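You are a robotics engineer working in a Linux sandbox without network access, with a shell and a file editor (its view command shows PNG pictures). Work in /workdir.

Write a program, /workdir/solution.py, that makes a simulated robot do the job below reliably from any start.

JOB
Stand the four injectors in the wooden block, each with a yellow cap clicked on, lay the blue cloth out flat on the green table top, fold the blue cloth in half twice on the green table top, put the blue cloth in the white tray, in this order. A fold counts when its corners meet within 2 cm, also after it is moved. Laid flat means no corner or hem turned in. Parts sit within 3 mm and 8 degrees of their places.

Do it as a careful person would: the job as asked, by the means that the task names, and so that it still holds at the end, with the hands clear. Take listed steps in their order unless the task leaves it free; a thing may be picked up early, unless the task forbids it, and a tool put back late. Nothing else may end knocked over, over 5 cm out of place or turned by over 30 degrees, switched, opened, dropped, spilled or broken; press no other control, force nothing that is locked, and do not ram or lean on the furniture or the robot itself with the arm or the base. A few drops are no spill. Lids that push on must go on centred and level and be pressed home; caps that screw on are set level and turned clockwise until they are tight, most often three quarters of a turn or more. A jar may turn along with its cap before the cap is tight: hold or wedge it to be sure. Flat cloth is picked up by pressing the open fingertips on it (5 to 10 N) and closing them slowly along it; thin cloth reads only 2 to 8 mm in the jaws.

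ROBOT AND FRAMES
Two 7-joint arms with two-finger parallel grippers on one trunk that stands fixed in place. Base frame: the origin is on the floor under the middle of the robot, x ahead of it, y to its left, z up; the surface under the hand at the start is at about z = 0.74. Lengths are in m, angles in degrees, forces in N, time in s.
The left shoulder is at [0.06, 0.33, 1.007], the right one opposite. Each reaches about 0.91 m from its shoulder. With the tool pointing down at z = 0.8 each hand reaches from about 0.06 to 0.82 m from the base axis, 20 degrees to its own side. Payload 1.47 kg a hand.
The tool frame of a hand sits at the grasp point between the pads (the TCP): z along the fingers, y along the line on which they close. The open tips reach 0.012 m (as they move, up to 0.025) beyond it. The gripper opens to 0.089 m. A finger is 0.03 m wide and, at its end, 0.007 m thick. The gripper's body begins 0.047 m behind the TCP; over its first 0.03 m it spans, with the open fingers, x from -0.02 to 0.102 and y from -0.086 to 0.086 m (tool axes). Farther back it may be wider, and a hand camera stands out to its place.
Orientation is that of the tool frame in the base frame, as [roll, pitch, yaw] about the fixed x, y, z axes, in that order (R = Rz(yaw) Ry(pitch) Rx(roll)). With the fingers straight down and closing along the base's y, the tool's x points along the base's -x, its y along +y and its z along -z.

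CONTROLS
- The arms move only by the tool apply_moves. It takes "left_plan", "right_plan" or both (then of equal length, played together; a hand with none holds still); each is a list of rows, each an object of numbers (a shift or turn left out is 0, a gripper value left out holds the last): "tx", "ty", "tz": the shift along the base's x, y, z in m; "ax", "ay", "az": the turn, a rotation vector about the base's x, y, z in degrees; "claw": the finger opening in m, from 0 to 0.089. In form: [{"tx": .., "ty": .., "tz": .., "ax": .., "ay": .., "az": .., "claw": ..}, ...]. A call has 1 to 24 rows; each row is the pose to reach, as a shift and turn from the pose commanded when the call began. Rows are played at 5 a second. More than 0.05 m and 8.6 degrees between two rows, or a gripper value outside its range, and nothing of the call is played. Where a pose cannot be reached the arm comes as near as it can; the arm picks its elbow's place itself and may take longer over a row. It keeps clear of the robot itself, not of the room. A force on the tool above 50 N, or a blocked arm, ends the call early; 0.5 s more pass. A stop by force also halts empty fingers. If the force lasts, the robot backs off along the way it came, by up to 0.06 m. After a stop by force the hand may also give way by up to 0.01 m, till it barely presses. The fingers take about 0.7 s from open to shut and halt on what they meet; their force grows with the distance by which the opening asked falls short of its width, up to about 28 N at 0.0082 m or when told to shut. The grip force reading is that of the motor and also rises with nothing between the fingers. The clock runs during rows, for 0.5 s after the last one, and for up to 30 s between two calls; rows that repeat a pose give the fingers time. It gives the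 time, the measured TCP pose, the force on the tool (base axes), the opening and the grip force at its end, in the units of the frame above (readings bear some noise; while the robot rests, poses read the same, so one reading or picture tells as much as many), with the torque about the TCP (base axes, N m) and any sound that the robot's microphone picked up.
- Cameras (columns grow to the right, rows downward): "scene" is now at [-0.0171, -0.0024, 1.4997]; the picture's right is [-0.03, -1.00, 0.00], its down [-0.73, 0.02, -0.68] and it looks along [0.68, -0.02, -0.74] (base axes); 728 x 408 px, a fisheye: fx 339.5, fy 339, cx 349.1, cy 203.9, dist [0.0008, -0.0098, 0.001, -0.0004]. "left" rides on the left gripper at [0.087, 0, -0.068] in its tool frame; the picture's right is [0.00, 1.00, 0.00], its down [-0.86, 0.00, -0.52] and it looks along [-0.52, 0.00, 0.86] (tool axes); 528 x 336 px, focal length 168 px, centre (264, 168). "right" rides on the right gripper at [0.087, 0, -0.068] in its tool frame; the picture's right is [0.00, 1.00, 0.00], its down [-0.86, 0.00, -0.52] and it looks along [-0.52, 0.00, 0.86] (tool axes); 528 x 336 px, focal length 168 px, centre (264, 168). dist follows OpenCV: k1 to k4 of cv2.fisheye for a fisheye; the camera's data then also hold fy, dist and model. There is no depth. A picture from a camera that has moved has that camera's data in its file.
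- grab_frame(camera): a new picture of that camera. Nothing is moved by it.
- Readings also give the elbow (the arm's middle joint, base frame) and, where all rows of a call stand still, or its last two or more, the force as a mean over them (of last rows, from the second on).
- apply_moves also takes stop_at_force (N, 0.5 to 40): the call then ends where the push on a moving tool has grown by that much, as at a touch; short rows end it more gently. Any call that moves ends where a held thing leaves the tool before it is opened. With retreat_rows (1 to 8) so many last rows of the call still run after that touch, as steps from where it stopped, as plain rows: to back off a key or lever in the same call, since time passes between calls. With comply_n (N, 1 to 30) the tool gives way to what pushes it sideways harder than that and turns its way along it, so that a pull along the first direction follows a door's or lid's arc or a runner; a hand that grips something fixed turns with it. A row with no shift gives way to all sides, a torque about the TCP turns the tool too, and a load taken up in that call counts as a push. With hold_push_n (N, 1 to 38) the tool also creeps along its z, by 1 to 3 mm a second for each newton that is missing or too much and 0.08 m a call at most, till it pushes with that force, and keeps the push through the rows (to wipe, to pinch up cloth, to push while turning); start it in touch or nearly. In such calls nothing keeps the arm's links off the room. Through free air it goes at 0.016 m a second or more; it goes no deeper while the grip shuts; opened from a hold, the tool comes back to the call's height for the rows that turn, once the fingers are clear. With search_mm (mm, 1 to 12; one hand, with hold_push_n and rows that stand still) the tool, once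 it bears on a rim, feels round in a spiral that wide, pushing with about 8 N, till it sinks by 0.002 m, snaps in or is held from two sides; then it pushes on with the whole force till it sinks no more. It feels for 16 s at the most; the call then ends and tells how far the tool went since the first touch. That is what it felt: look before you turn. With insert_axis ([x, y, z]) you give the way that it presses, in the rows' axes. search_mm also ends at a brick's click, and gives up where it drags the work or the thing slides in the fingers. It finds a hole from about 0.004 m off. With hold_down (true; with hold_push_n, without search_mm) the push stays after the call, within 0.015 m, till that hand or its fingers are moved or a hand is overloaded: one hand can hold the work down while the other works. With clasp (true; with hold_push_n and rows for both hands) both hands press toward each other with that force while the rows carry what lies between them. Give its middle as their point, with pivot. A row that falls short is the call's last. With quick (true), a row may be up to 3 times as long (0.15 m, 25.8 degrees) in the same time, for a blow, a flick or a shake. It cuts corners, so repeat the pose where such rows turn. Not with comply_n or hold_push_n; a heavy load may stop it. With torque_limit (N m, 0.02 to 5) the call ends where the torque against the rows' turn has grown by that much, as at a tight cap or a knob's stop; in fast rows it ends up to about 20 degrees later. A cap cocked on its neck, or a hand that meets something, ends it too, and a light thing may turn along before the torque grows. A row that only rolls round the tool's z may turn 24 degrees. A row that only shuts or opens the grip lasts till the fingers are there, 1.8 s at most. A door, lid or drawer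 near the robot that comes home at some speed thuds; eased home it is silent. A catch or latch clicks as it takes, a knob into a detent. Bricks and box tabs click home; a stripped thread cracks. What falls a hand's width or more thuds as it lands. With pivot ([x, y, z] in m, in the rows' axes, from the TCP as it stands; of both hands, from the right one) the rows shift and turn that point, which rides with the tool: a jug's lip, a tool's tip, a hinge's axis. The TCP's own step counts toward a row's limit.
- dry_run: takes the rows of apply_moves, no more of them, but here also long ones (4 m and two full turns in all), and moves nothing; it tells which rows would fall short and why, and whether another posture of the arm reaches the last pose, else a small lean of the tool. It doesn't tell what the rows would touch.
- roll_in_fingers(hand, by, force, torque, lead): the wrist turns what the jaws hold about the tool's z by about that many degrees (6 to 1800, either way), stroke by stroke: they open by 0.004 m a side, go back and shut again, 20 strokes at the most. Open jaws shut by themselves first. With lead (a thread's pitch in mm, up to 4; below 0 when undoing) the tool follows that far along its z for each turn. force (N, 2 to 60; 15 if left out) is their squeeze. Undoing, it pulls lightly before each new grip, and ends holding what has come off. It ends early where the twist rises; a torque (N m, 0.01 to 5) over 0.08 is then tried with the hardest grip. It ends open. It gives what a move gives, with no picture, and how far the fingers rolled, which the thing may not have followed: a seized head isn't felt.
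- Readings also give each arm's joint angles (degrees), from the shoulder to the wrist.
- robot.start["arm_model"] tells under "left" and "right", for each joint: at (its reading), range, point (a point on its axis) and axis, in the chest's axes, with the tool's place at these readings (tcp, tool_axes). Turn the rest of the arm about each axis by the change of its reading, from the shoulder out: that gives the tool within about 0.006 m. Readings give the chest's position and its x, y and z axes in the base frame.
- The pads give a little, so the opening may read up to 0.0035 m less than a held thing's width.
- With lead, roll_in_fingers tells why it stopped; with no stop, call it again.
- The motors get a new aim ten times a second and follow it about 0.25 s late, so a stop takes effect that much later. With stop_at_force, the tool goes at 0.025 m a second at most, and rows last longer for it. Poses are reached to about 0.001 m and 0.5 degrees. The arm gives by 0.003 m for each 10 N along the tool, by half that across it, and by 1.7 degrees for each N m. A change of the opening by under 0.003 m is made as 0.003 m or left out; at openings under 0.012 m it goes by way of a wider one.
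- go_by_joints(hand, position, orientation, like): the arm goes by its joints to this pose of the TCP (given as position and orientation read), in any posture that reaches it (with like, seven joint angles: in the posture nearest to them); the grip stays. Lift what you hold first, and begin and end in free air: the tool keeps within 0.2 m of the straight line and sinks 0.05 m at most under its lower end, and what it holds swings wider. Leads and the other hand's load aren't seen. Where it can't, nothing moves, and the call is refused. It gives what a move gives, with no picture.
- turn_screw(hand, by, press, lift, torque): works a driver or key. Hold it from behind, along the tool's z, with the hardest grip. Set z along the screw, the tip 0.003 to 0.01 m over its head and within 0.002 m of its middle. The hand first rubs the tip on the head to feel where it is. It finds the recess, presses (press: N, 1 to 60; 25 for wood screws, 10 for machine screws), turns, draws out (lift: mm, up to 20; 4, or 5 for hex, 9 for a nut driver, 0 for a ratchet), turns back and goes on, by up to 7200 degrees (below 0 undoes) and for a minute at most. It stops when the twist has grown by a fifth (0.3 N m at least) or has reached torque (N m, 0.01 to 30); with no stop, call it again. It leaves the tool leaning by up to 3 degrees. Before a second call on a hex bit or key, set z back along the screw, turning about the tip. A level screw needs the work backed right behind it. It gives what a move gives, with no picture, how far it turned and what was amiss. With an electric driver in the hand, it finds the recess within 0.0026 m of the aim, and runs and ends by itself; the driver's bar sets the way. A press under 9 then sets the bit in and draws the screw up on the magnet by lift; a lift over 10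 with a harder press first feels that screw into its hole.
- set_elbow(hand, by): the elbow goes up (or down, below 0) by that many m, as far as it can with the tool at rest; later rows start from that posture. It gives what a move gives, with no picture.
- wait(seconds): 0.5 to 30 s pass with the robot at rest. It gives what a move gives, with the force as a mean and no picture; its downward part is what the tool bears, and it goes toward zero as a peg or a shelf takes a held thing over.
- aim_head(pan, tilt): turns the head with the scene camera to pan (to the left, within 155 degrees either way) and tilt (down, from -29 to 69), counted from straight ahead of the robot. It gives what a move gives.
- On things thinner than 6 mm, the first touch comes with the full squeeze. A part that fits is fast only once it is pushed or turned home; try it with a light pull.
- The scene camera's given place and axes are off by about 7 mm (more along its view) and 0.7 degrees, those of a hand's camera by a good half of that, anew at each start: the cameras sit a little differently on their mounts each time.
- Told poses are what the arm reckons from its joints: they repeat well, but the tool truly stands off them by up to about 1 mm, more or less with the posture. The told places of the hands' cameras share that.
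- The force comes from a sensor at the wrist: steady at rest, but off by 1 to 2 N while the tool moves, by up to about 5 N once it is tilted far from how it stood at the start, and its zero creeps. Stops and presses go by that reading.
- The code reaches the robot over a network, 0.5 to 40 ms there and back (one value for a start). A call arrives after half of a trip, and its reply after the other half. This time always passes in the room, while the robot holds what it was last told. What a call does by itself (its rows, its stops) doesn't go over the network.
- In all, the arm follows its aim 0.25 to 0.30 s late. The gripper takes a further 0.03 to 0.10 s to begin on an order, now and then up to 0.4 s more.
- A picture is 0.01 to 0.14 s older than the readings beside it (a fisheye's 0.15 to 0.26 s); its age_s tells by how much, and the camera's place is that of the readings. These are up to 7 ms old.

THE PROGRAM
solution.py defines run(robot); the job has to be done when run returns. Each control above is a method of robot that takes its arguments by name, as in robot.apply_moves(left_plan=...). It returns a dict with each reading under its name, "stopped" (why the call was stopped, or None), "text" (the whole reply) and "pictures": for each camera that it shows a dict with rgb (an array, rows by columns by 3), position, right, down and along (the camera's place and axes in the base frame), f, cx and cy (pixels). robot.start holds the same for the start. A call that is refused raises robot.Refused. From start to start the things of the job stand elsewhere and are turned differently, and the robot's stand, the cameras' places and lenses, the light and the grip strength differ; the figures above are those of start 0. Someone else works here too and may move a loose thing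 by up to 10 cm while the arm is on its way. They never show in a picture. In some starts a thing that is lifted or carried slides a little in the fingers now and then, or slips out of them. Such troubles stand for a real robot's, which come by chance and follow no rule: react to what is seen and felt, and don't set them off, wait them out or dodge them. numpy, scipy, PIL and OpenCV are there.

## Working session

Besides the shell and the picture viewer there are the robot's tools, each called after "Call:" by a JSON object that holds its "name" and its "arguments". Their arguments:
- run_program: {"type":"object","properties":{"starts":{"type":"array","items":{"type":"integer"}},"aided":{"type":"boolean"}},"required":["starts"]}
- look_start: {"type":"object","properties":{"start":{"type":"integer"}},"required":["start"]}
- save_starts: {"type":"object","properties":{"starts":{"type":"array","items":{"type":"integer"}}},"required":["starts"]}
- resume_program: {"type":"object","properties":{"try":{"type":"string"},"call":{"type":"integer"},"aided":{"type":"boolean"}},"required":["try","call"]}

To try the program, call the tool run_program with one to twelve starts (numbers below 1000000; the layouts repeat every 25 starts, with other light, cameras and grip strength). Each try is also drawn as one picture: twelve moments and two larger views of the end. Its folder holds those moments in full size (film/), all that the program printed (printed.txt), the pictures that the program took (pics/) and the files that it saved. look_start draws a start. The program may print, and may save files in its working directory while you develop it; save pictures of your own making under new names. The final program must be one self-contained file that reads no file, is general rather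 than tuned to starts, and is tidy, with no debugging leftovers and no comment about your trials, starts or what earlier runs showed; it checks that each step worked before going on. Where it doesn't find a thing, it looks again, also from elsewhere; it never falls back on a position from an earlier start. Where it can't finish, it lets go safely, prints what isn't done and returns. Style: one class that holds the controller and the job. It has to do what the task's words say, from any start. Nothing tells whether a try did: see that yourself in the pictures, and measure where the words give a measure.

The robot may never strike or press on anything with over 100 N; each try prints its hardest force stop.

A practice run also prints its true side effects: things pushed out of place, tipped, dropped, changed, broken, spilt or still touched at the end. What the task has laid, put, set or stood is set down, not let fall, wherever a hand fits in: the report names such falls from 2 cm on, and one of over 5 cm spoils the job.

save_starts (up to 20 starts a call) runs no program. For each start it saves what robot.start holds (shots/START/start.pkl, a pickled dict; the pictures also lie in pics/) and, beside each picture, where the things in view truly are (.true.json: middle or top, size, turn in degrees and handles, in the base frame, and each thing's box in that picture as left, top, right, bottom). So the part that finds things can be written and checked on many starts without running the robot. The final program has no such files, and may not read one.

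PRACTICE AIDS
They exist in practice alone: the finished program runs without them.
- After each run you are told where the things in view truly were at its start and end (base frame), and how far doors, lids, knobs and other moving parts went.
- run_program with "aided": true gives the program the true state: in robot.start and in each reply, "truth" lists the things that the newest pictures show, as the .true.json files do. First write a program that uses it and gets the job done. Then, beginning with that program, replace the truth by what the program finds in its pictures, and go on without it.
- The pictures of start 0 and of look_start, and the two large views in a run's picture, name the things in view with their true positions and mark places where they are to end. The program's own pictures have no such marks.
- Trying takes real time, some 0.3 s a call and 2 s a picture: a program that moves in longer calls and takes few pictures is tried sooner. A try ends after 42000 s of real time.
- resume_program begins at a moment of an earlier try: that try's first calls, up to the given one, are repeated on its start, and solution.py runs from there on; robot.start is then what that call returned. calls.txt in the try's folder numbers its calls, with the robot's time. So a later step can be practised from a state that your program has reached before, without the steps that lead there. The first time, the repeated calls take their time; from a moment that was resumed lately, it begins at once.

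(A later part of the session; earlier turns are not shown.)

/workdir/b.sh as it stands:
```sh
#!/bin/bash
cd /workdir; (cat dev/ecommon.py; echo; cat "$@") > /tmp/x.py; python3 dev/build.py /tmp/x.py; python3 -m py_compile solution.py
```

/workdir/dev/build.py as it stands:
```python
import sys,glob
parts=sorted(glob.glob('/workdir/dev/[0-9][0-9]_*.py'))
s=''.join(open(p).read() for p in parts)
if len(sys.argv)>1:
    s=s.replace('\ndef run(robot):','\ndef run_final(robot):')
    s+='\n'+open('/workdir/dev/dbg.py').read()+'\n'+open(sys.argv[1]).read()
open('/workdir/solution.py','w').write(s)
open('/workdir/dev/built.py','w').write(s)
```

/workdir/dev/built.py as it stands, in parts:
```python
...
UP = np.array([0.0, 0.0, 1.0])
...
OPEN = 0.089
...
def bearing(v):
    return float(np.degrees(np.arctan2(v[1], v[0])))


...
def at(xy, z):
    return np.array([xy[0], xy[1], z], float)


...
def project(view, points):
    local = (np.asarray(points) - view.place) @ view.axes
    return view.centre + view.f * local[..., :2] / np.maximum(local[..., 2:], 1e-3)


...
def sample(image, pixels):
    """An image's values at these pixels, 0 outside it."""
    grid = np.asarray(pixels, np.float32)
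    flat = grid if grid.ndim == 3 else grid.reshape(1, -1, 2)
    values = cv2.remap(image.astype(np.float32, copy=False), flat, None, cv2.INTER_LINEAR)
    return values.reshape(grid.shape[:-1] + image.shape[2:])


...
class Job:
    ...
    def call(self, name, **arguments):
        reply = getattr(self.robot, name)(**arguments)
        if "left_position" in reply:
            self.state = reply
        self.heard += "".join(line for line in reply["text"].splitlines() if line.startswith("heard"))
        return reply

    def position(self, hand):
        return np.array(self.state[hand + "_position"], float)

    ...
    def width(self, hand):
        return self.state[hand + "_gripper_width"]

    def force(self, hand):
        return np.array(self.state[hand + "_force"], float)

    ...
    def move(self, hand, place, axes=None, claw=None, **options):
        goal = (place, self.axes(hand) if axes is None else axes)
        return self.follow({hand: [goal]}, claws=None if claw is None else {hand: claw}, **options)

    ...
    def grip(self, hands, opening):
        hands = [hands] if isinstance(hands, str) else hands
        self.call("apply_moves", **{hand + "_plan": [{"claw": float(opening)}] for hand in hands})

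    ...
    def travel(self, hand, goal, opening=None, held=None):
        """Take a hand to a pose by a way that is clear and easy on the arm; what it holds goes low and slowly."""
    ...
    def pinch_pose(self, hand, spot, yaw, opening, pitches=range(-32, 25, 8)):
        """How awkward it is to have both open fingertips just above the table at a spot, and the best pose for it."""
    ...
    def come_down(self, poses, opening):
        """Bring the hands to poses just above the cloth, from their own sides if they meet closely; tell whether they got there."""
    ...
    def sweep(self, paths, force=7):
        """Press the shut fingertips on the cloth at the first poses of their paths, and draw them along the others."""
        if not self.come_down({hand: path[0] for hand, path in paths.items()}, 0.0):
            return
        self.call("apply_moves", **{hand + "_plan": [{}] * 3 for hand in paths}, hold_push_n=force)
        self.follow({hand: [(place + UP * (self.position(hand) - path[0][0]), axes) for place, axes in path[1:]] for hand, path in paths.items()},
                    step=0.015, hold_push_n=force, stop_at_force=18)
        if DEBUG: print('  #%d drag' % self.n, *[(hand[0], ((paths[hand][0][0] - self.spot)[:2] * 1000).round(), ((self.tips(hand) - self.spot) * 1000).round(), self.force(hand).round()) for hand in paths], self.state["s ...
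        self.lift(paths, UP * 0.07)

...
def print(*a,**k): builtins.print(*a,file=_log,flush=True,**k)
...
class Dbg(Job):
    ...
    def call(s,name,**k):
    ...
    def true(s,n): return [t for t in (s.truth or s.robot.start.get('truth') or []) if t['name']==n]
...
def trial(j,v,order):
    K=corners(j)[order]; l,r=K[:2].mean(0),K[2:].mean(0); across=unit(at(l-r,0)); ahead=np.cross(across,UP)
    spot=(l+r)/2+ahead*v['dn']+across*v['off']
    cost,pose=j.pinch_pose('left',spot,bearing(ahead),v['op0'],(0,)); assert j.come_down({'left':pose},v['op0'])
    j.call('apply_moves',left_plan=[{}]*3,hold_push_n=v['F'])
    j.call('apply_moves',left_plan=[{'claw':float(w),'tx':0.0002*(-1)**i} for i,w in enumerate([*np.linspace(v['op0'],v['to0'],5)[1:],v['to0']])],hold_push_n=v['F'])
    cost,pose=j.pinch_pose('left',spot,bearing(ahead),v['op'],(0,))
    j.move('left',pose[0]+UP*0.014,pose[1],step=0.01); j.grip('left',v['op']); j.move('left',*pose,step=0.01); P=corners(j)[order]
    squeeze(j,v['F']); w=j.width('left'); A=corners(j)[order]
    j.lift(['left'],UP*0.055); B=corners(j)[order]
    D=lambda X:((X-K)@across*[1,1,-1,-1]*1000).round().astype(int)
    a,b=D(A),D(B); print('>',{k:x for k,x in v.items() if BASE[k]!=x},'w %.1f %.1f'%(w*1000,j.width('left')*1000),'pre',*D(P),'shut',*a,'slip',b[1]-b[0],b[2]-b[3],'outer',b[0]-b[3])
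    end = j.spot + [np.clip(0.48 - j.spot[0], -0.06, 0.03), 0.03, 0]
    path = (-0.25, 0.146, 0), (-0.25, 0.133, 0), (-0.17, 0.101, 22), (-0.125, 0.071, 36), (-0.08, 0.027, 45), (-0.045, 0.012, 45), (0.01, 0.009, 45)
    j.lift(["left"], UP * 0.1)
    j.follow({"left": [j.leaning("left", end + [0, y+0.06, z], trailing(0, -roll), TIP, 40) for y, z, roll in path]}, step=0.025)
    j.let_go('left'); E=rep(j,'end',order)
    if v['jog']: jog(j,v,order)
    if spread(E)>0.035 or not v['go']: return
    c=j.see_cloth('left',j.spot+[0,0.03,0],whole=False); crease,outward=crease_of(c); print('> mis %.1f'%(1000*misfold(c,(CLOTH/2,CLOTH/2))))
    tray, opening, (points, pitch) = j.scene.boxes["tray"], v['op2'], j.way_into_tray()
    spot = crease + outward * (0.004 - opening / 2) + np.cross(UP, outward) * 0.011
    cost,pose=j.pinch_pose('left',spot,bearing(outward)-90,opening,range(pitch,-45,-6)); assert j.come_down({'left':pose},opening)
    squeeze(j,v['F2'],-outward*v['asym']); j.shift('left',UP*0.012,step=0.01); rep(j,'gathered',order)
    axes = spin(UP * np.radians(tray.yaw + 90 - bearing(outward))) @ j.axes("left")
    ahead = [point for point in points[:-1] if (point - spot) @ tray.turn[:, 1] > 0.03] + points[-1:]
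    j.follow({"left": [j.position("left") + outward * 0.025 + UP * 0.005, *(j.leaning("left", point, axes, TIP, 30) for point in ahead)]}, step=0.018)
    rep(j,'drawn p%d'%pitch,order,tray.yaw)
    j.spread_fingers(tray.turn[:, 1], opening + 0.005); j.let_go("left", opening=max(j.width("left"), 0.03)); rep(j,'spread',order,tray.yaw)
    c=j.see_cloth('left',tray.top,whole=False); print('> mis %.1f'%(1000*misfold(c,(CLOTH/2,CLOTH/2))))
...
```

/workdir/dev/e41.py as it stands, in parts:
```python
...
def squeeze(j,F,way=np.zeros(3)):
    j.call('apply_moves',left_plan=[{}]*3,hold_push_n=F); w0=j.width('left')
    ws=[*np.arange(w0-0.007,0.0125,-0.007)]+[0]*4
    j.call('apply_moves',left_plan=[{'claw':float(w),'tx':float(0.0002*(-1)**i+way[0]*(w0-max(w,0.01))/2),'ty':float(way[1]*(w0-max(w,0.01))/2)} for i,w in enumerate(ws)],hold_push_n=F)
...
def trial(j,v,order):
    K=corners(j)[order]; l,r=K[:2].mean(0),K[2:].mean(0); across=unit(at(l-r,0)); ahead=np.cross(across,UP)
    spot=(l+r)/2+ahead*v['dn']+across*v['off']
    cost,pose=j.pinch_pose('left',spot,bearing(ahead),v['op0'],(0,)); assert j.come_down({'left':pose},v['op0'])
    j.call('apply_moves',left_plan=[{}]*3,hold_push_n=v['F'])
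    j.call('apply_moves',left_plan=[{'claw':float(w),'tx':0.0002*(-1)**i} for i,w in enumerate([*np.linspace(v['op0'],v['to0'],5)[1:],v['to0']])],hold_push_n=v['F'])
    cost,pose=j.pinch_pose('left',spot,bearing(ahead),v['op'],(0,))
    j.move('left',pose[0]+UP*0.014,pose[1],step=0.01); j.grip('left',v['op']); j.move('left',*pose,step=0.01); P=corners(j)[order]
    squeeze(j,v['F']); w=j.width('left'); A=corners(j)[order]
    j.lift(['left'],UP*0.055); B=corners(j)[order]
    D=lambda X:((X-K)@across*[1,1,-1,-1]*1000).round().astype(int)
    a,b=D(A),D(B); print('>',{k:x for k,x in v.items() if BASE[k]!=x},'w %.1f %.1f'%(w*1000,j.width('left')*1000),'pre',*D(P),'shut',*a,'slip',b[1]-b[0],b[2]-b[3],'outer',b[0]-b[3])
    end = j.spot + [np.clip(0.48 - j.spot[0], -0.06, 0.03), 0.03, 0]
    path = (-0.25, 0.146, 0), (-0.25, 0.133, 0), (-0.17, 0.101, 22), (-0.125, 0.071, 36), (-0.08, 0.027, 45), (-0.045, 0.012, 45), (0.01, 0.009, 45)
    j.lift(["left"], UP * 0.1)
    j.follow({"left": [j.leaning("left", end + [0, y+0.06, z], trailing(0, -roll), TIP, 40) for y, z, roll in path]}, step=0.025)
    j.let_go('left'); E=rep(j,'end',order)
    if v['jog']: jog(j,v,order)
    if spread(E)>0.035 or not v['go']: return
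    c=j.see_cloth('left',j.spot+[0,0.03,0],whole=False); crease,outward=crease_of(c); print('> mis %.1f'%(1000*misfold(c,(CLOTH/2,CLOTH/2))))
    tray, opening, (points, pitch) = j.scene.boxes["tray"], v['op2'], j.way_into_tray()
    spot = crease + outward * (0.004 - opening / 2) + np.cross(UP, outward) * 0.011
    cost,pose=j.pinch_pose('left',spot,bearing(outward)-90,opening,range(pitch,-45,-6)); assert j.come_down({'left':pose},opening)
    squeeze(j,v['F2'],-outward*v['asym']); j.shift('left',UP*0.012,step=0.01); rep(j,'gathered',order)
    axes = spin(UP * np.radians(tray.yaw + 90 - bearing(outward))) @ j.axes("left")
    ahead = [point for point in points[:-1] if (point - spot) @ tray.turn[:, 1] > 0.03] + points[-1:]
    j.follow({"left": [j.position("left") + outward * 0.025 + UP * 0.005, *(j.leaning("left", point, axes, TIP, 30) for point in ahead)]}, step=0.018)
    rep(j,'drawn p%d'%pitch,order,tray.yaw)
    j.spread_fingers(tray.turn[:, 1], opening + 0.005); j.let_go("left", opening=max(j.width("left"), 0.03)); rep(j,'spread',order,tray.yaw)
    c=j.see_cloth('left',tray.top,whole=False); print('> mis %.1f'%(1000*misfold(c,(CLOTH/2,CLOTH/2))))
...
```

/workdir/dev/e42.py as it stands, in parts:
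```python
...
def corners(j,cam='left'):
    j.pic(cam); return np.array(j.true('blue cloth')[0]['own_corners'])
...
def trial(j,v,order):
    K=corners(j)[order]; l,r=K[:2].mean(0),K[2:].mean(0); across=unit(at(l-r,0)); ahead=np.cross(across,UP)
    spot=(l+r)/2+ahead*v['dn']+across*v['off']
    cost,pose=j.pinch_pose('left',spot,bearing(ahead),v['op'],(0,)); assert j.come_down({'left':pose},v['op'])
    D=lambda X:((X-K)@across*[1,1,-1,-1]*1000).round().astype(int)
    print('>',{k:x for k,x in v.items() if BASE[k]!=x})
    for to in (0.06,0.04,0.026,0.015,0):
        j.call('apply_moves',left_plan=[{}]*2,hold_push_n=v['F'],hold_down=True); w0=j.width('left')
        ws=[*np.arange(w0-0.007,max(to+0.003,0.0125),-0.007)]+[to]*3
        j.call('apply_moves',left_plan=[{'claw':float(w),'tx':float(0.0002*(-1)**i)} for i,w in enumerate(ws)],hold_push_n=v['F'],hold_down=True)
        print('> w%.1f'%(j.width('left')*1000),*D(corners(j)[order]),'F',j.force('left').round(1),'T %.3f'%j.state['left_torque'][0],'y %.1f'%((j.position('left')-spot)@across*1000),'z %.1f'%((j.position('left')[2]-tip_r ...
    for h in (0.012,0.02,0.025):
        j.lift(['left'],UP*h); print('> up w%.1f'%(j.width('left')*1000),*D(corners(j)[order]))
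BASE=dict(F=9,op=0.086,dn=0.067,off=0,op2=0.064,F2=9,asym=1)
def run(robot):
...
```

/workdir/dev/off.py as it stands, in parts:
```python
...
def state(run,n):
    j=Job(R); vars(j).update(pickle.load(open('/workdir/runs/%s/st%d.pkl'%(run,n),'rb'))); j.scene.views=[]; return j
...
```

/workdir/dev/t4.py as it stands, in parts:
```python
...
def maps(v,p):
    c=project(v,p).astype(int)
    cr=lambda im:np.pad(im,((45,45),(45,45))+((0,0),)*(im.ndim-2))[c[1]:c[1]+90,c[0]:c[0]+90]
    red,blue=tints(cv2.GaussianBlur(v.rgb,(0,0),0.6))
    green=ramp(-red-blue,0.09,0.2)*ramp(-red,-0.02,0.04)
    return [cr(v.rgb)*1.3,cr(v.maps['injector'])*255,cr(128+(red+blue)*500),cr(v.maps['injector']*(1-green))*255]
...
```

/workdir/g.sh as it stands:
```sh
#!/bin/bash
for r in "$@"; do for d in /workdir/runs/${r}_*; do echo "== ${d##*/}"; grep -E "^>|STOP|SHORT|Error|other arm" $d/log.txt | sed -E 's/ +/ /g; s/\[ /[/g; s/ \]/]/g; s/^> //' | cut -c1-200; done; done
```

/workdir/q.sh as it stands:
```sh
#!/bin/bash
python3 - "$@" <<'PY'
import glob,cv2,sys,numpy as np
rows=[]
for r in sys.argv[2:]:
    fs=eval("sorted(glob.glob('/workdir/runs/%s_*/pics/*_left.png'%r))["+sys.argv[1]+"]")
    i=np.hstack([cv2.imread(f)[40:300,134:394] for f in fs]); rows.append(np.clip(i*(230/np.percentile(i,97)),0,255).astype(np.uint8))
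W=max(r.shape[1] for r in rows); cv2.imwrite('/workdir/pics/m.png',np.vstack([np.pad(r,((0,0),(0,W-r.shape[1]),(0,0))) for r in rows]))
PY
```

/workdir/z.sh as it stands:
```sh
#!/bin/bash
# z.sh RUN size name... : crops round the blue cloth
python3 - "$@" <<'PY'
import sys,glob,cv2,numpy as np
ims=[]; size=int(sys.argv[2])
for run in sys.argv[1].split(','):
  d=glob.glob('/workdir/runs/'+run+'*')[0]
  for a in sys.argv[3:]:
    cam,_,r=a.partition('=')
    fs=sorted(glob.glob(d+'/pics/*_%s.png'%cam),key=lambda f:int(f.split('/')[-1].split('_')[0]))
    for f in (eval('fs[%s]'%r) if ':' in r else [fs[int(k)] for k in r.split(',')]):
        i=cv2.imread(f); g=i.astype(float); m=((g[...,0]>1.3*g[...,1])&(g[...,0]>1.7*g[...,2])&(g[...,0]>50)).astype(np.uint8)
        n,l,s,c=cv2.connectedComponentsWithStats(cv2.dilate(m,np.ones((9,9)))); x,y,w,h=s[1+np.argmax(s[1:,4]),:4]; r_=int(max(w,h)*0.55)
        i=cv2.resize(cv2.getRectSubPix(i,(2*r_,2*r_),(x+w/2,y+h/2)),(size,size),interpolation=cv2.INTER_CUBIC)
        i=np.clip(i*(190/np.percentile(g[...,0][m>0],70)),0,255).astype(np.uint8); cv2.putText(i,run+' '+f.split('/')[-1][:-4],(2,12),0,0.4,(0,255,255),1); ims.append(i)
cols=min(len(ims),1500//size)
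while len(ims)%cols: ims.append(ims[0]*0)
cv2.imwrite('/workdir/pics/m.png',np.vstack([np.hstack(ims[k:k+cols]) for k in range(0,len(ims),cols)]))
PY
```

```bash
cd /workdir; ./g.sh 096 097; ./z.sh 096,097 280 left=-5,-4,-3,-1
```

```text
== 096_start183
 #10 STOP apply_moves stopped in row 3 (left hand): the held thing left the tool; the commanded pose is now the measured one
{'jog': 0.14, 'off': -0.002} w 4.0 4.0 pre -9 -7 -2 -9 shut -50 -40 -33 -49 slip 14 16 outer -10
end S26 (-3,-18) (-1,-24) (-11,-1) w30.0
mis 21.9
jog 39 S28 (-5,-17) (-6,-21) (-14,3) w0.0
jog 21 S28 (-5,-18) (-5,-22) (-15,4) w0.0
mis 20.6
== 097_start183
 #17 STOP apply_moves stopped in row 4 (left hand): the held thing left the tool; the commanded pose is now the measured one
{'jog': 0.14, 'F': 18, 'off': 0.002} w 74.7 5.2 pre -3 -3 -3 -4 shut -48 -47 -41 -46 slip 1 5 outer 5
end S27 (-4,-3) (18,-19) (4,-5) w29.6
mis 12.1
jog 30 S25 (-4,-2) (16,-17) (3,-5) w0.0
jog 29 S26 (-1,-1) (19,-17) (6,-6) w0.0
mis 12.9
```

View /workdir/pics/m.png

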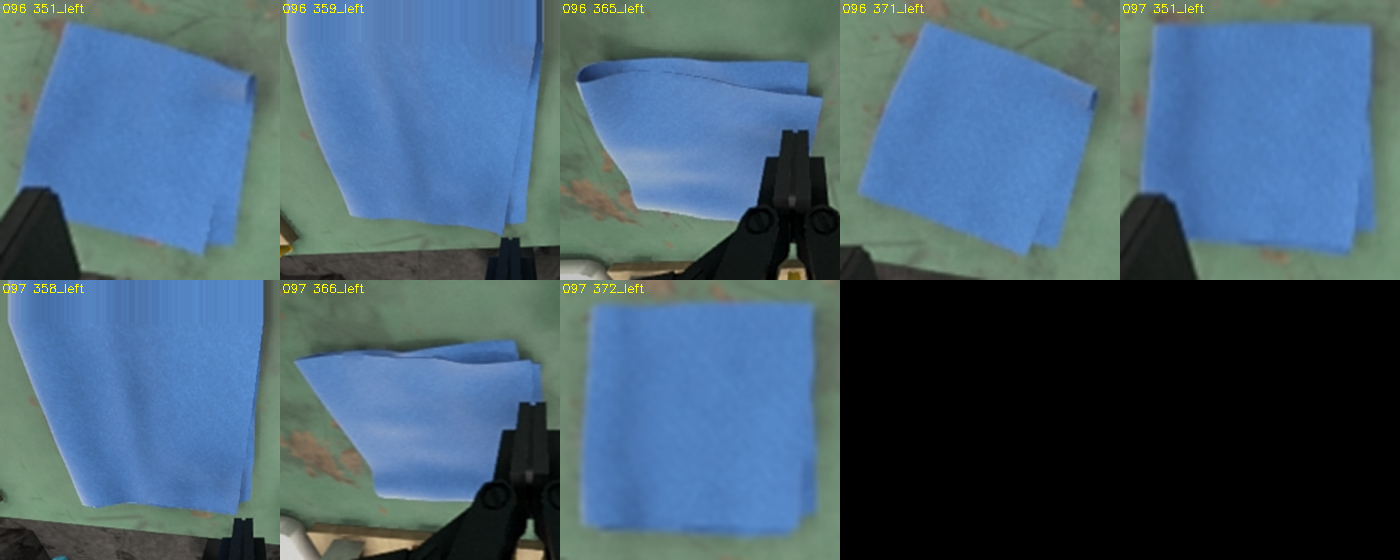

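```bash
cd /workdir; python3 - <<'EOF'
s=open('dev/e42.py').read()
s=s.replace("""    cost,pose=j.pinch_pose('left',spot,bearing(ahead),v['op'],(0,)); assert j.come_down({'left':pose},v['op'])
""","""    cost,pose=j.pinch_pose('left',spot,bearing(ahead),v['op0'],(0,)); assert j.come_down({'left':pose},v['op0'])
    j.call('apply_moves',left_plan=[{}]*3,hold_push_n=v['F'])
    j.call('apply_moves',left_plan=[{'claw':float(w),'tx':0.0002*(-1)**i} for i,w in enumerate([*np.linspace(v['op0'],v['to0'],5)[1:],v['to0']])],hold_push_n=v['F'])
    cost,pose=j.pinch_pose('left',spot,bearing(ahead),v['op'],(0,))
    print('> pre',j.width('left'),*((corners(j)[order]-K)@across*[1,1,-1,-1]*1000).round())
    j.move('left',pose[0]+UP*0.014,pose[1],step=0.01); j.grip('left',v['op']); j.move('left',*pose,step=0.01)
""").replace("BASE=dict(","BASE=dict(op0=0.04,to0=0.018,").replace("(0.06,0.04,0.026,0.015,0)","(0.06,0.04,0.026,0.015,0.007,0)").replace("(0.012,0.02,0.025)","(0.03,)").replace(",'F',j.force('left').round(1),'T %.3f'%j.state['left_torque'][0]","")
open('dev/e42.py','w').write(s)
EOF
echo "{98:[dict(off=-0.002)]}" > q.txt; ./b.sh dev/e42.py
```

```text
(no output)
```

Call:
{"name": "resume_program", "arguments": {"try": "070_start183", "call": 275, "aided": true}}

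```text
start 183: the program ran to its end; ended at 644 s after 33 calls; force stops 0; side effects: wiper is still touched; picture: runs/098_start183/film.png
truly, at the start (base frame, m): tested injector middle [0.498, 0.36, 0.765], turned 11.0 degrees; tested injector middle [0.67, 0.348, 0.802], turned -90.0 degrees; tested injector middle [0.67, 0.302, 0.802], turned -90.0 degrees; tested injector middle [0.67, 0.256, 0.802], turned -90.0 degrees; yellow dust cap middle [0.45, 0.322, 0.759], turned -179.0 degrees; yellow dust cap middle [0.485, 0.238, 0.759], turned 19.0 degrees; yellow dust cap middle [0.436, 0.252, 0.747], turned -178.0 degrees; blue cloth middle [0.559, -0.36, 0.761], its own corners [[0.61, -0.28, 0.741], [0.6, -0.404, 0.741], [0.508, -0.378, 0.741], [0.596, -0.277, 0.748]], 20% lying open; green table top top [0.77, 0.14, 0.74], turned -90.0 degrees; cloth tray top [0.84, 0.325, 0.744], turned -90.0 degrees; orange t-shirt middle [0.563, 0.605, 0.783], its own corners (two of the hem, then the upper outer ends) [[0.444, 0.605, 0.749], [0.602, 0.621, 0.745], [0.464, 0.49, 0.756], [0.485, 0.686, 0.749]], the middle of its top edge [0.691, 0.534, 0.746], 14% lying open; laundry tray middle [0.57, 0.597, 0.762], turned -90.0 degrees; red peg middle [0.785, -0.205, 0.746], turned -4.0 degrees
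truly, at the end (base frame, m): tested injector middle [0.498, 0.36, 0.765], turned 11.0 degrees; tested injector middle [0.67, 0.348, 0.802], turned -90.0 degrees; tested injector middle [0.67, 0.302, 0.802], turned -90.0 degrees; tested injector middle [0.67, 0.256, 0.802], turned -90.0 degrees; yellow dust cap middle [0.436, 0.252, 0.747], turned -178.0 degrees; blue cloth middle [0.538, -0.026, 0.755], its own corners [[0.47, 0.093, 0.741], [0.465, -0.145, 0.742], [0.459, -0.127, 0.748], [0.467, 0.08, 0.742]], 37% lying open; green table top top [0.77, 0.14, 0.74], turned -90.0 degrees; yellow peg middle [0.785, -0.255, 0.746], turned 5.0 degrees; carrying block middle [0.572, 0.325, 0.777], turned -90.0 degrees; injector board middle [0.58, 0.325, 0.77], turned -90.0 degrees; peg tin middle [0.895, -0.225, 0.755], turned 0.0 degrees
```

```bash
cd /workdir; ./g.sh 098; python3 - <<'EOF'
import glob,cv2,numpy as np
fs=sorted(glob.glob('/workdir/runs/098_*/pics/*_left.png'))[-8:-1]
i=np.hstack([cv2.resize(cv2.imread(f)[40:300,194:334],None,fx=1.5,fy=1.5,interpolation=cv2.INTER_CUBIC) for f in fs])
cv2.imwrite('/workdir/pics/m.png',np.clip(i*(230/np.percentile(i,97)),0,255).astype(np.uint8))
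EOF
```

```text
== 098_start183
pre 0.0168 -12.0 -10.0 -6.0 -12.0
{'off': -0.002}
w57.2 -23 -20 -15 -21 y -1.1 z 2.0
w37.6 -32 -29 -24 -31 y -0.6 z 2.1
w25.6 -39 -36 -32 -39 y -0.5 z 2.1
w14.8 -43 -39 -34 -45 y -0.8 z 2.1
w7.2 -48 -39 -34 -50 y -1.3 z 2.1
w7.2 -48 -39 -34 -50 y -1.3 z 2.1
up w3.2 -57 -43 -35 -51
```

View /workdir/pics/m.png

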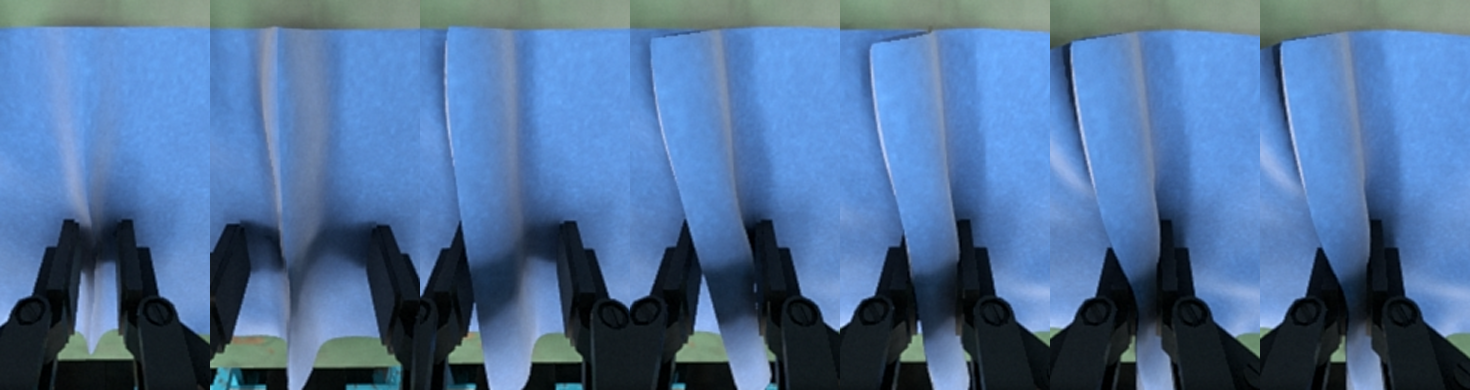

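```bash
cd /workdir; python3 - <<'EOF'
s=open('dev/e41.py').read()
a=s.index("    cost,pose=j.pinch_pose('left',spot,bearing(ahead),v['op0']"); b=s.index("    squeeze(j,v['F']); w=")
s=s[:a]+"""    PP=lambda op:j.pinch_pose('left',spot,bearing(ahead),op,(0,))[1]; st=v['st']
    assert j.come_down({'left':PP(st[0][0])},st[0][0])
    for (op,to),nxt in zip(st,[x[0] for x in st[1:]]+[v['op']]):
        j.call('apply_moves',left_plan=[{}]*3,hold_push_n=v['F'])
        j.call('apply_moves',left_plan=[{'claw':float(w),'tx':0.0002*(-1)**i} for i,w in enumerate([*np.linspace(op,to,int((op-to)/0.006)+1)[1:],to])],hold_push_n=v['F'])
        j.move('left',PP(to)[0]+UP*0.006,step=0.01,claw=to+0.006); j.move('left',PP(nxt)[0]+UP*0.012,step=0.01,claw=nxt);  j.move('left',*PP(nxt),step=0.01)
    P=corners(j)[order]
"""+s[b:]
s=s.replace("BASE=dict(","BASE=dict(st=0,k=0.82,").replace("[0, y+0.06, z]","[0, y+0.06, max(z*v['k'],0.009)]").replace("UP * 0.1)","UP * 0.07)")
open('dev/e41.py','w').write(s)
EOF
echo "{99:[dict(off=-0.002,st=[(0.062,0.022)])],100:[dict(off=0.003,st=[(0.04,0.028),(0.072,0.038)])]}" > q.txt; ./b.sh dev/e41.py
```

```text
(no output)
```

Call:
{"name": "resume_program", "arguments": {"try": "070_start183", "call": 275, "aided": true}}

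```text
start 183: the program ran to its end; ended at 641 s after 24 calls; force stops 0; side effects: none; picture: runs/099_start183/film.png
truly, at the start (base frame, m): tested injector middle [0.498, 0.36, 0.765], turned 11.0 degrees; tested injector middle [0.67, 0.348, 0.802], turned -90.0 degrees; tested injector middle [0.67, 0.302, 0.802], turned -90.0 degrees; tested injector middle [0.67, 0.256, 0.802], turned -90.0 degrees; yellow dust cap middle [0.45, 0.322, 0.759], turned -179.0 degrees; yellow dust cap middle [0.485, 0.238, 0.759], turned 19.0 degrees; yellow dust cap middle [0.436, 0.252, 0.747], turned -178.0 degrees; blue cloth middle [0.559, -0.36, 0.761], its own corners [[0.61, -0.28, 0.741], [0.6, -0.404, 0.741], [0.508, -0.378, 0.741], [0.596, -0.277, 0.748]], 20% lying open; green table top top [0.77, 0.14, 0.74], turned -90.0 degrees; cloth tray top [0.84, 0.325, 0.744], turned -90.0 degrees; orange t-shirt middle [0.563, 0.605, 0.783], its own corners (two of the hem, then the upper outer ends) [[0.444, 0.605, 0.749], [0.602, 0.621, 0.745], [0.464, 0.49, 0.756], [0.485, 0.686, 0.749]], the middle of its top edge [0.691, 0.534, 0.746], 14% lying open; laundry tray middle [0.57, 0.597, 0.762], turned -90.0 degrees; red peg middle [0.785, -0.205, 0.746], turned -4.0 degrees
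truly, at the end (base frame, m): tested injector middle [0.498, 0.36, 0.765], turned 11.0 degrees; yellow dust cap middle [0.485, 0.238, 0.759], turned 19.0 degrees; yellow dust cap middle [0.436, 0.252, 0.747], turned -178.0 degrees; blue cloth middle [0.535, 0.04, 0.743], its own corners [[0.459, -0.046, 0.743], [0.462, -0.021, 0.746], [0.457, -0.015, 0.752], [0.458, -0.046, 0.742]], 28% lying open; green table top top [0.77, 0.14, 0.74], turned -90.0 degrees; cloth tray top [0.84, 0.325, 0.744], turned -90.0 degrees; carrying block middle [0.572, 0.325, 0.777], turned -90.0 degrees; injector board middle [0.58, 0.325, 0.77], turned -90.0 degrees; white tray middle [0.84, 0.325, 0.751], turned -90.0 degrees
```

Call:
{"name": "resume_program", "arguments": {"try": "070_start183", "call": 275, "aided": true}}

```text
start 183: the program ran to its end; ended at 654 s after 29 calls; force stops 0; side effects: none; picture: runs/100_start183/film.png
truly, at the start (base frame, m): tested injector middle [0.498, 0.36, 0.765], turned 11.0 degrees; tested injector middle [0.67, 0.348, 0.802], turned -90.0 degrees; tested injector middle [0.67, 0.302, 0.802], turned -90.0 degrees; tested injector middle [0.67, 0.256, 0.802], turned -90.0 degrees; yellow dust cap middle [0.45, 0.322, 0.759], turned -179.0 degrees; yellow dust cap middle [0.485, 0.238, 0.759], turned 19.0 degrees; yellow dust cap middle [0.436, 0.252, 0.747], turned -178.0 degrees; blue cloth middle [0.559, -0.36, 0.761], its own corners [[0.61, -0.28, 0.741], [0.6, -0.404, 0.741], [0.508, -0.378, 0.741], [0.596, -0.277, 0.748]], 20% lying open; green table top top [0.77, 0.14, 0.74], turned -90.0 degrees; cloth tray top [0.84, 0.325, 0.744], turned -90.0 degrees; orange t-shirt middle [0.563,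 0.605, 0.783], its own corners (two of the hem, then the upper outer ends) [[0.444, 0.605, 0.749], [0.602, 0.621, 0.745], [0.464, 0.49, 0.756], [0.485, 0.686, 0.749]], the middle of its top edge [0.691, 0.534, 0.746], 14% lying open; laundry tray middle [0.57, 0.597, 0.762], turned -90.0 degrees; red peg middle [0.785, -0.205, 0.746], turned -4.0 degrees
truly, at the end (base frame, m): tested injector middle [0.498, 0.36, 0.765], turned 11.0 degrees; yellow dust cap middle [0.485, 0.238, 0.759], turned 19.0 degrees; yellow dust cap middle [0.436, 0.252, 0.747], turned -178.0 degrees; blue cloth middle [0.536, 0.04, 0.744], its own corners [[0.464, -0.036, 0.744], [0.463, -0.039, 0.746], [0.459, -0.032, 0.753], [0.462, -0.029, 0.743]], 26% lying open; green table top top [0.77, 0.14, 0.74], turned -90.0 degrees; cloth tray top [0.84, 0.325, 0.744], turned -90.0 degrees; carrying block middle [0.572, 0.325, 0.777], turned -90.0 degrees; injector board middle [0.58, 0.325, 0.77], turned -90.0 degrees; white tray middle [0.84, 0.325, 0.751], turned -90.0 degrees
```

```bash
cd /workdir; ./g.sh 099 100; ./q.sh -4: 099 100
```

```text
== 099_start183
{'st': [(0.062, 0.022)], 'off': -0.002} w 4.8 4.8 pre -16 -16 -17 -17 shut -42 -42 -56 -56 slip 0 -2 outer 24
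end S33 (1,0) (4,25) (-1,31) w29.6
== 100_start183
{'st': [(0.04, 0.028), (0.072, 0.038)], 'off': 0.003} w 6.0 4.8 pre -16 -15 -15 -15 shut -53 -52 -47 -47 slip 0 -1 outer 3
end S11 (2,-7) (1,-10) (-3,-3) w29.6
```

View /workdir/pics/m.png

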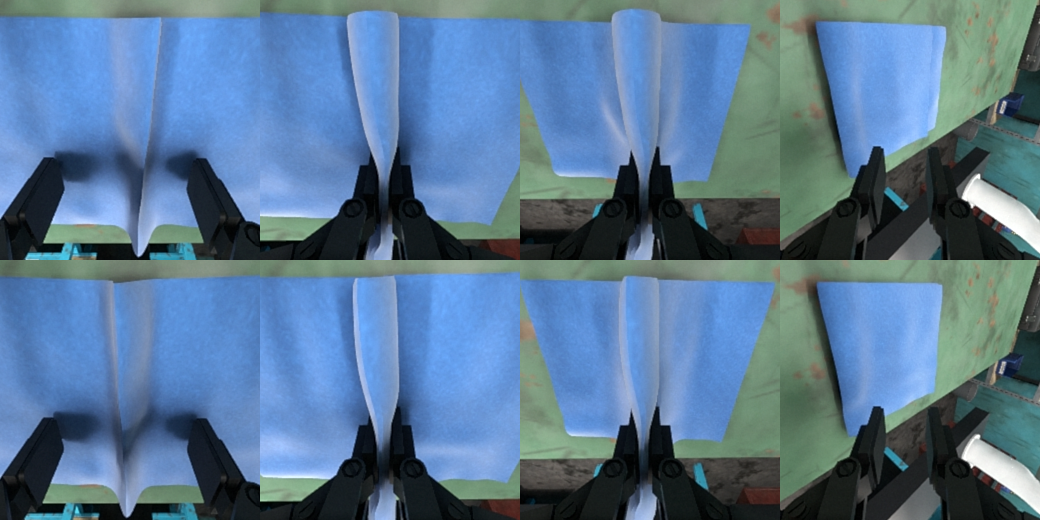

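```bash
cd /workdir; sed -i 's/BASE=dict(st=0,/BASE=dict(st=[(0.04,0.028),(0.072,0.038)],/; s/go=0,/go=1,/' dev/e41.py; echo "{101:[dict(off=-0.004)],102:[dict(off=-0.001,asym=0)],103:[dict(off=0.004)],104:[dict(off=-0.003,asym=0)]}" > q.txt; ./b.sh dev/e41.py; ls runs | tail -2
```

```text
099_start183
100_start183
```

Call:
{"name": "resume_program", "arguments": {"try": "070_start183", "call": 275, "aided": true}}

```text
start 183: the program ran to its end; ended at 649 s after 29 calls; force stops 0; side effects: none; picture: runs/101_start183/film.png
truly, at the start (base frame, m): tested injector middle [0.498, 0.36, 0.765], turned 11.0 degrees; tested injector middle [0.67, 0.348, 0.802], turned -90.0 degrees; tested injector middle [0.67, 0.302, 0.802], turned -90.0 degrees; tested injector middle [0.67, 0.256, 0.802], turned -90.0 degrees; yellow dust cap middle [0.45, 0.322, 0.759], turned -179.0 degrees; yellow dust cap middle [0.485, 0.238, 0.759], turned 19.0 degrees; yellow dust cap middle [0.436, 0.252, 0.747], turned -178.0 degrees; blue cloth middle [0.559, -0.36, 0.761], its own corners [[0.61, -0.28, 0.741], [0.6, -0.404, 0.741], [0.508, -0.378, 0.741], [0.596, -0.277, 0.748]], 20% lying open; green table top top [0.77, 0.14, 0.74], turned -90.0 degrees; cloth tray top [0.84, 0.325, 0.744], turned -90.0 degrees; orange t-shirt middle [0.563, 0.605, 0.783], its own corners (two of the hem, then the upper outer ends) [[0.444, 0.605, 0.749], [0.602, 0.621, 0.745], [0.464, 0.49, 0.756], [0.485, 0.686, 0.749]], the middle of its top edge [0.691, 0.534, 0.746], 14% lying open; laundry tray middle [0.57, 0.597, 0.762], turned -90.0 degrees; red peg middle [0.785, -0.205, 0.746], turned -4.0 degrees
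truly, at the end (base frame, m): tested injector middle [0.498, 0.36, 0.765], turned 11.0 degrees; yellow dust cap middle [0.485, 0.238, 0.759], turned 19.0 degrees; yellow dust cap middle [0.436, 0.252, 0.747], turned -178.0 degrees; blue cloth middle [0.54, 0.044, 0.748], its own corners [[0.476, -0.052, 0.741], [0.467, -0.024, 0.743], [0.462, -0.018, 0.747], [0.511, -0.039, 0.741]], 26% lying open; green table top top [0.77, 0.14, 0.74], turned -90.0 degrees; cloth tray top [0.84, 0.325, 0.744], turned -90.0 degrees; carrying block middle [0.572, 0.325, 0.777], turned -90.0 degrees; injector board middle [0.58, 0.325, 0.77], turned -90.0 degrees; white tray middle [0.84, 0.325, 0.751], turned -90.0 degrees
```

Call:
{"name": "resume_program", "arguments": {"try": "070_start183", "call": 275, "aided": true}}

```text
start 183: the program ran to its end; ended at 698 s after 57 calls; force stops 0; side effects: none; picture: runs/102_start183/film.png
truly, at the start (base frame, m): tested injector middle [0.498, 0.36, 0.765], turned 11.0 degrees; tested injector middle [0.67, 0.348, 0.802], turned -90.0 degrees; tested injector middle [0.67, 0.302, 0.802], turned -90.0 degrees; tested injector middle [0.67, 0.256, 0.802], turned -90.0 degrees; yellow dust cap middle [0.45, 0.322, 0.759], turned -179.0 degrees; yellow dust cap middle [0.485, 0.238, 0.759], turned 19.0 degrees; yellow dust cap middle [0.436, 0.252, 0.747], turned -178.0 degrees; blue cloth middle [0.559, -0.36, 0.761], its own corners [[0.61, -0.28, 0.741], [0.6, -0.404, 0.741], [0.508, -0.378, 0.741], [0.596, -0.277, 0.748]], 20% lying open; green table top top [0.77, 0.14, 0.74], turned -90.0 degrees; cloth tray top [0.84, 0.325, 0.744], turned -90.0 degrees; orange t-shirt middle [0.563,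 0.605, 0.783], its own corners (two of the hem, then the upper outer ends) [[0.444, 0.605, 0.749], [0.602, 0.621, 0.745], [0.464, 0.49, 0.756], [0.485, 0.686, 0.749]], the middle of its top edge [0.691, 0.534, 0.746], 14% lying open; laundry tray middle [0.57, 0.597, 0.762], turned -90.0 degrees; red peg middle [0.785, -0.205, 0.746], turned -4.0 degrees
truly, at the end (base frame, m): tested injector middle [0.498, 0.36, 0.765], turned 11.0 degrees; tested injector middle [0.67, 0.348, 0.802], turned -90.0 degrees; tested injector middle [0.67, 0.302, 0.802], turned -90.0 degrees; tested injector middle [0.67, 0.256, 0.802], turned -90.0 degrees; yellow dust cap middle [0.623, 0.33, 0.759], turned 81.0 degrees; yellow dust cap middle [0.45, 0.322, 0.759], turned -179.0 degrees; yellow dust cap middle [0.485, 0.238, 0.759], turned 19.0 degrees; yellow dust cap middle [0.436, 0.252, 0.747], turned -178.0 degrees; blue cloth middle [0.825, 0.312, 0.749], its own corners [[0.748, 0.238, 0.748], [0.753, 0.234, 0.75], [0.746, 0.253, 0.758], [0.749, 0.237, 0.746]], 25% lying open; green table top top [0.77, 0.14, 0.74], turned -90.0 degrees; cloth tray top [0.84, 0.325, 0.744], turned -90.0 degrees; carrying block middle [0.572, 0.325, 0.777], turned -90.0 degrees; injector board middle [0.58, 0.325, 0.77], turned -90.0 degrees; white tray middle [0.84, 0.325, 0.751], turned -90.0 degrees; orange t-shirt middle [0.563, 0.605, 0.783], its own corners (two of the hem, then the upper outer ends) [[0.444, 0.605, 0.749], [0.602, 0.621, 0.745], [0.464, 0.49, 0.756], [0.485, 0.686, 0.749]], the middle of its top edge [0.691, 0.534, 0.746], 14% lying open; laundry tray middle [0.57, 0.597, 0.762], turned -90.0 degrees
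```

Call:
{"name": "resume_program", "arguments": {"try": "041_start126", "call": 176, "aided": true}}

```text
start 126: the program ran to its end; ended at 476 s after 59 calls; force stops 0; side effects: none; picture: runs/103_start126/film.png
truly, at the start (base frame, m): tested injector middle [0.57, 0.344, 0.802], turned -90.0 degrees; tested injector middle [0.57, 0.298, 0.802], turned -90.0 degrees; tested injector middle [0.57, 0.252, 0.802], turned -90.0 degrees; tested injector middle [0.57, 0.206, 0.802], turned -90.0 degrees; yellow dust cap middle [0.528, 0.278, 0.759], turned -95.0 degrees; yellow dust cap middle [0.524, 0.373, 0.759], turned 161.0 degrees; yellow dust cap middle [0.529, 0.33, 0.759], turned 143.0 degrees; yellow dust cap middle [0.407, 0.355, 0.759], turned 63.0 degrees; blue cloth middle [0.413, -0.366, 0.757], its own corners [[0.519, -0.292, 0.741], [0.479, -0.402, 0.741], [0.343, -0.378, 0.741], [0.331, -0.284, 0.741]], 29% lying open; green table top top [0.67, 0.09, 0.74], turned -90.0 degrees; cloth tray top [0.74, 0.275, 0.744], turned -90.0 degrees; carrying block middle [0.472, 0.275, 0.777], turned -90.0 degrees; injector board middle [0.48, 0.275, 0.77], turned -90.0 degrees; red peg middle [0.685, -0.255, 0.746], turned -4.0 degrees; yellow peg middle [0.685, -0.305, 0.746], turned 5.0 degrees
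truly, at the end (base frame, m): tested injector middle [0.57, 0.344, 0.802], turned -90.0 degrees; tested injector middle [0.57, 0.298, 0.802], turned -90.0 degrees; tested injector middle [0.57, 0.252, 0.802], turned -90.0 degrees; tested injector middle [0.57, 0.206, 0.802], turned -90.0 degrees; yellow dust cap middle [0.524, 0.373, 0.759], turned 161.0 degrees; yellow dust cap middle [0.407, 0.355, 0.759], turned 63.0 degrees; blue cloth middle [0.724, 0.261, 0.75], its own corners [[0.655, 0.183, 0.749], [0.649, 0.201, 0.753], [0.648, 0.188, 0.745], [0.652, 0.185, 0.746]], 26% lying open; green table top top [0.67, 0.09, 0.74], turned -90.0 degrees; cloth tray top [0.74, 0.275, 0.744], turned -90.0 degrees; white tray middle [0.74, 0.275, 0.751], turned -90.0 degrees; carrying block middle [0.472, 0.276, 0.777], turned -90.0 degrees; injector board middle [0.48, 0.275, 0.77], turned -90.0 degrees; folded orange t-shirt middle [0.793, 0.541, 0.769], turned -89.0 degrees
```

Call:
{"name": "resume_program", "arguments": {"try": "041_start126", "call": 176, "aided": true}}

```text
start 126: the program ran to its end; ended at 474 s after 57 calls; force stops 0; side effects: none; picture: runs/104_start126/film.png
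truly, at the start (base frame, m): tested injector middle [0.57, 0.344, 0.802], turned -90.0 degrees; tested injector middle [0.57, 0.298, 0.802], turned -90.0 degrees; tested injector middle [0.57, 0.252, 0.802], turned -90.0 degrees; tested injector middle [0.57, 0.206, 0.802], turned -90.0 degrees; yellow dust cap middle [0.528, 0.278, 0.759], turned -95.0 degrees; yellow dust cap middle [0.524, 0.373, 0.759], turned 161.0 degrees; yellow dust cap middle [0.529, 0.33, 0.759], turned 143.0 degrees; yellow dust cap middle [0.407, 0.355, 0.759], turned 63.0 degrees; blue cloth middle [0.413, -0.366, 0.757], its own corners [[0.519, -0.292, 0.741], [0.479, -0.402, 0.741], [0.343, -0.378, 0.741], [0.331, -0.284, 0.741]], 29% lying open; green table top top [0.67, 0.09, 0.74], turned -90.0 degrees; cloth tray top [0.74, 0.275, 0.744], turned -90.0 degrees; carrying block middle [0.472, 0.275, 0.777], turned -90.0 degrees; injector board middle [0.48, 0.275, 0.77], turned -90.0 degrees; red peg middle [0.685, -0.255, 0.746], turned -4.0 degrees; yellow peg middle [0.685, -0.305, 0.746], turned 5.0 degrees
truly, at the end (base frame, m): tested injector middle [0.57, 0.344, 0.802], turned -90.0 degrees; tested injector middle [0.57, 0.298, 0.802], turned -90.0 degrees; tested injector middle [0.57, 0.252, 0.802], turned -90.0 degrees; tested injector middle [0.57, 0.206, 0.802], turned -90.0 degrees; yellow dust cap middle [0.524, 0.373, 0.759], turned 161.0 degrees; yellow dust cap middle [0.407, 0.355, 0.759], turned 63.0 degrees; blue cloth middle [0.726, 0.258, 0.749], its own corners [[0.65, 0.184, 0.749], [0.654, 0.197, 0.752], [0.647, 0.183, 0.745], [0.649, 0.184, 0.747]], 25% lying open; green table top top [0.67, 0.09, 0.74], turned -90.0 degrees; cloth tray top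 [0.74, 0.275, 0.744], turned -90.0 degrees; white tray middle [0.74, 0.275, 0.751], turned -90.0 degrees; carrying block middle [0.472, 0.275, 0.777], turned -90.0 degrees; injector board middle [0.48, 0.275, 0.77], turned -90.0 degrees; folded orange t-shirt middle [0.793, 0.541, 0.769], turned -89.0 degrees
```

```bash
cd /workdir; ./g.sh 101 102 103 104; ./z.sh 101,102,103,104 240 left=-1
```

```text
== 101_start183
{'off': -0.004} w 7.2 4.4 pre -15 -15 -12 -12 shut -44 -46 -51 -51 slip -1 -2 outer 20
end S54 (-35,-13) (-44,15) (-49,21) w30.4
== 102_start183
{'off': -0.001, 'asym': 0} w 8.1 5.2 pre -15 -15 -15 -15 shut -50 -50 -50 -53 slip 0 7 outer 10
end S18 (1,-6) (4,-11) (-2,4) w30.0
mis 8.0
gathered S20 (2,-6) (8,-9) (1,8) w6.4
drawn p-12 S21 (-1,1) (3,-3) (-3,15) w6.4
spread S22 (-1,1) (4,-3) (-3,16) w69.2
mis 7.8
== 103_start126
{'off': 0.004} w 12.9 12.3 pre -14 -14 -16 -16 shut -54 -54 -51 -52 slip -1 1 outer -11
end S26 (4,-11) (1,-26) (1,-23) w29.7
mis 12.0
gathered S32 (6,-11) (6,-31) (4,-25) w8.1
drawn p0 S19 (4,-3) (6,-5) (1,13) w8.1
spread S19 (4,-3) (7,-5) (1,13) w69.3
mis 11.9
== 104_start126
{'off': -0.003, 'asym': 0} w 5.7 3.9 pre -19 -18 -15 -15 shut -53 -53 -47 -50 slip 0 0 outer 1
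end S16 (4,-7) (5,-6) (14,0) w30.0
mis 6.0
gathered S19 (4,-7) (4,-5) (16,3) w10.8
drawn p0 S17 (1,0) (2,0) (7,13) w10.8
spread S17 (2,1) (3,1) (7,14) w68.7
mis 7.8
```

```bash
cd /workdir; python3 - <<'EOF'
s=open('dev/e41.py').read()
a=s.index("    PP=lambda op"); b=s.index("    squeeze(j,v['F']); w=")
s=s[:a]+"""    PP=lambda op:j.pinch_pose('left',spot,bearing(ahead),op,(0,))[1]; st=list(v['st']); spot0=spot-across*v['off']
    j.travel('left',(PP(OPEN)[0]+UP*0.06,PP(OPEN)[1]),OPEN)
    while True:
        view=j.view('left'); P=np.array(j.true('blue cloth')[0]['own_corners'])[order]
        e=[0.1+(sample(view.maps['cloth'],project(view,at(spot0,0.743)+np.arange(-0.02,0.021,0.005)[:,None,None]*ahead+np.arange(0.1,0.19,0.0005)[:,None]*across*side))>0.5).sum(axis=1).mean()*0.0005 for side in (1,-1)]
        print('> ends %.1f %.1f true'%(e[0]*1000,e[1]*1000),*((P-spot0)@across*1000).round())
        spot=spot0+across*((e[0]-e[1])/2+v['off']); need=sum(e)-v['rest']
        op,to=st.pop(0) if st else (need,0) if need<=OPEN else (OPEN,OPEN-(need-OPEN)-0.018)
        j.move('left',*PP(op),step=0.012,claw=op)
        if not to: break
        j.call('apply_moves',left_plan=[{}]*3,hold_push_n=v['F'])
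        j.call('apply_moves',left_plan=[{'claw':float(w),'tx':0.0002*(-1)**i} for i,w in enumerate([*np.linspace(op,to,int((op-to)/0.006)+1)[1:],to])],hold_push_n=v['F'])
        j.move('left',PP(to)[0]+UP*0.006,step=0.01,claw=to+0.006); j.move('left',PP(OPEN)[0]+UP*0.06,step=0.012,claw=OPEN)
"""+s[b:]
s=s.replace("st=[(0.04,0.028),(0.072,0.038)],","st=[(0.04,0.028),(0.086,0.034)],rest=0.181,").replace("'outer',b[0]-b[3])","'op %.1f asym %.0f'%(op*1000,b[0]-b[3]-2000*(j.position('left')-spot0)@across))")
open('dev/e41.py','w').write(s)
EOF
echo "{105:[dict(off=-0.003,go=0)],106:[dict(off=0.001)],107:[dict(off=0.003,go=0)]}" > q.txt; ./b.sh dev/e41.py
```

```text
(no output)
```

Call:
{"name": "resume_program", "arguments": {"try": "070_start183", "call": 275, "aided": true}}

```text
start 183: the program ran to its end; ended at 664 s after 41 calls; force stops 0; side effects: none; picture: runs/105_start183/film.png
truly, at the start (base frame, m): tested injector middle [0.498, 0.36, 0.765], turned 11.0 degrees; tested injector middle [0.67, 0.348, 0.802], turned -90.0 degrees; tested injector middle [0.67, 0.302, 0.802], turned -90.0 degrees; tested injector middle [0.67, 0.256, 0.802], turned -90.0 degrees; yellow dust cap middle [0.45, 0.322, 0.759], turned -179.0 degrees; yellow dust cap middle [0.485, 0.238, 0.759], turned 19.0 degrees; yellow dust cap middle [0.436, 0.252, 0.747], turned -178.0 degrees; blue cloth middle [0.559, -0.36, 0.761], its own corners [[0.61, -0.28, 0.741], [0.6, -0.404, 0.741], [0.508, -0.378, 0.741], [0.596, -0.277, 0.748]], 20% lying open; green table top top [0.77, 0.14, 0.74], turned -90.0 degrees; cloth tray top [0.84, 0.325, 0.744], turned -90.0 degrees; orange t-shirt middle [0.563, 0.605, 0.783], its own corners (two of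 the hem, then the upper outer ends) [[0.444, 0.605, 0.749], [0.602, 0.621, 0.745], [0.464, 0.49, 0.756], [0.485, 0.686, 0.749]], the middle of its top edge [0.691, 0.534, 0.746], 14% lying open; laundry tray middle [0.57, 0.597, 0.762], turned -90.0 degrees; red peg middle [0.785, -0.205, 0.746], turned -4.0 degrees
truly, at the end (base frame, m): tested injector middle [0.498, 0.36, 0.765], turned 11.0 degrees; yellow dust cap middle [0.485, 0.238, 0.759], turned 19.0 degrees; yellow dust cap middle [0.436, 0.252, 0.747], turned -178.0 degrees; blue cloth middle [0.534, 0.051, 0.744], its own corners [[0.459, -0.028, 0.744], [0.467, -0.028, 0.747], [0.457, -0.012, 0.754], [0.458, -0.024, 0.743]], 26% lying open; green table top top [0.77, 0.14, 0.74], turned -90.0 degrees; cloth tray top [0.84, 0.325, 0.744], turned -90.0 degrees; carrying block middle [0.572, 0.325, 0.777], turned -90.0 degrees; injector board middle [0.58, 0.325, 0.77], turned -90.0 degrees; white tray middle [0.84, 0.325, 0.751], turned -90.0 degrees
```

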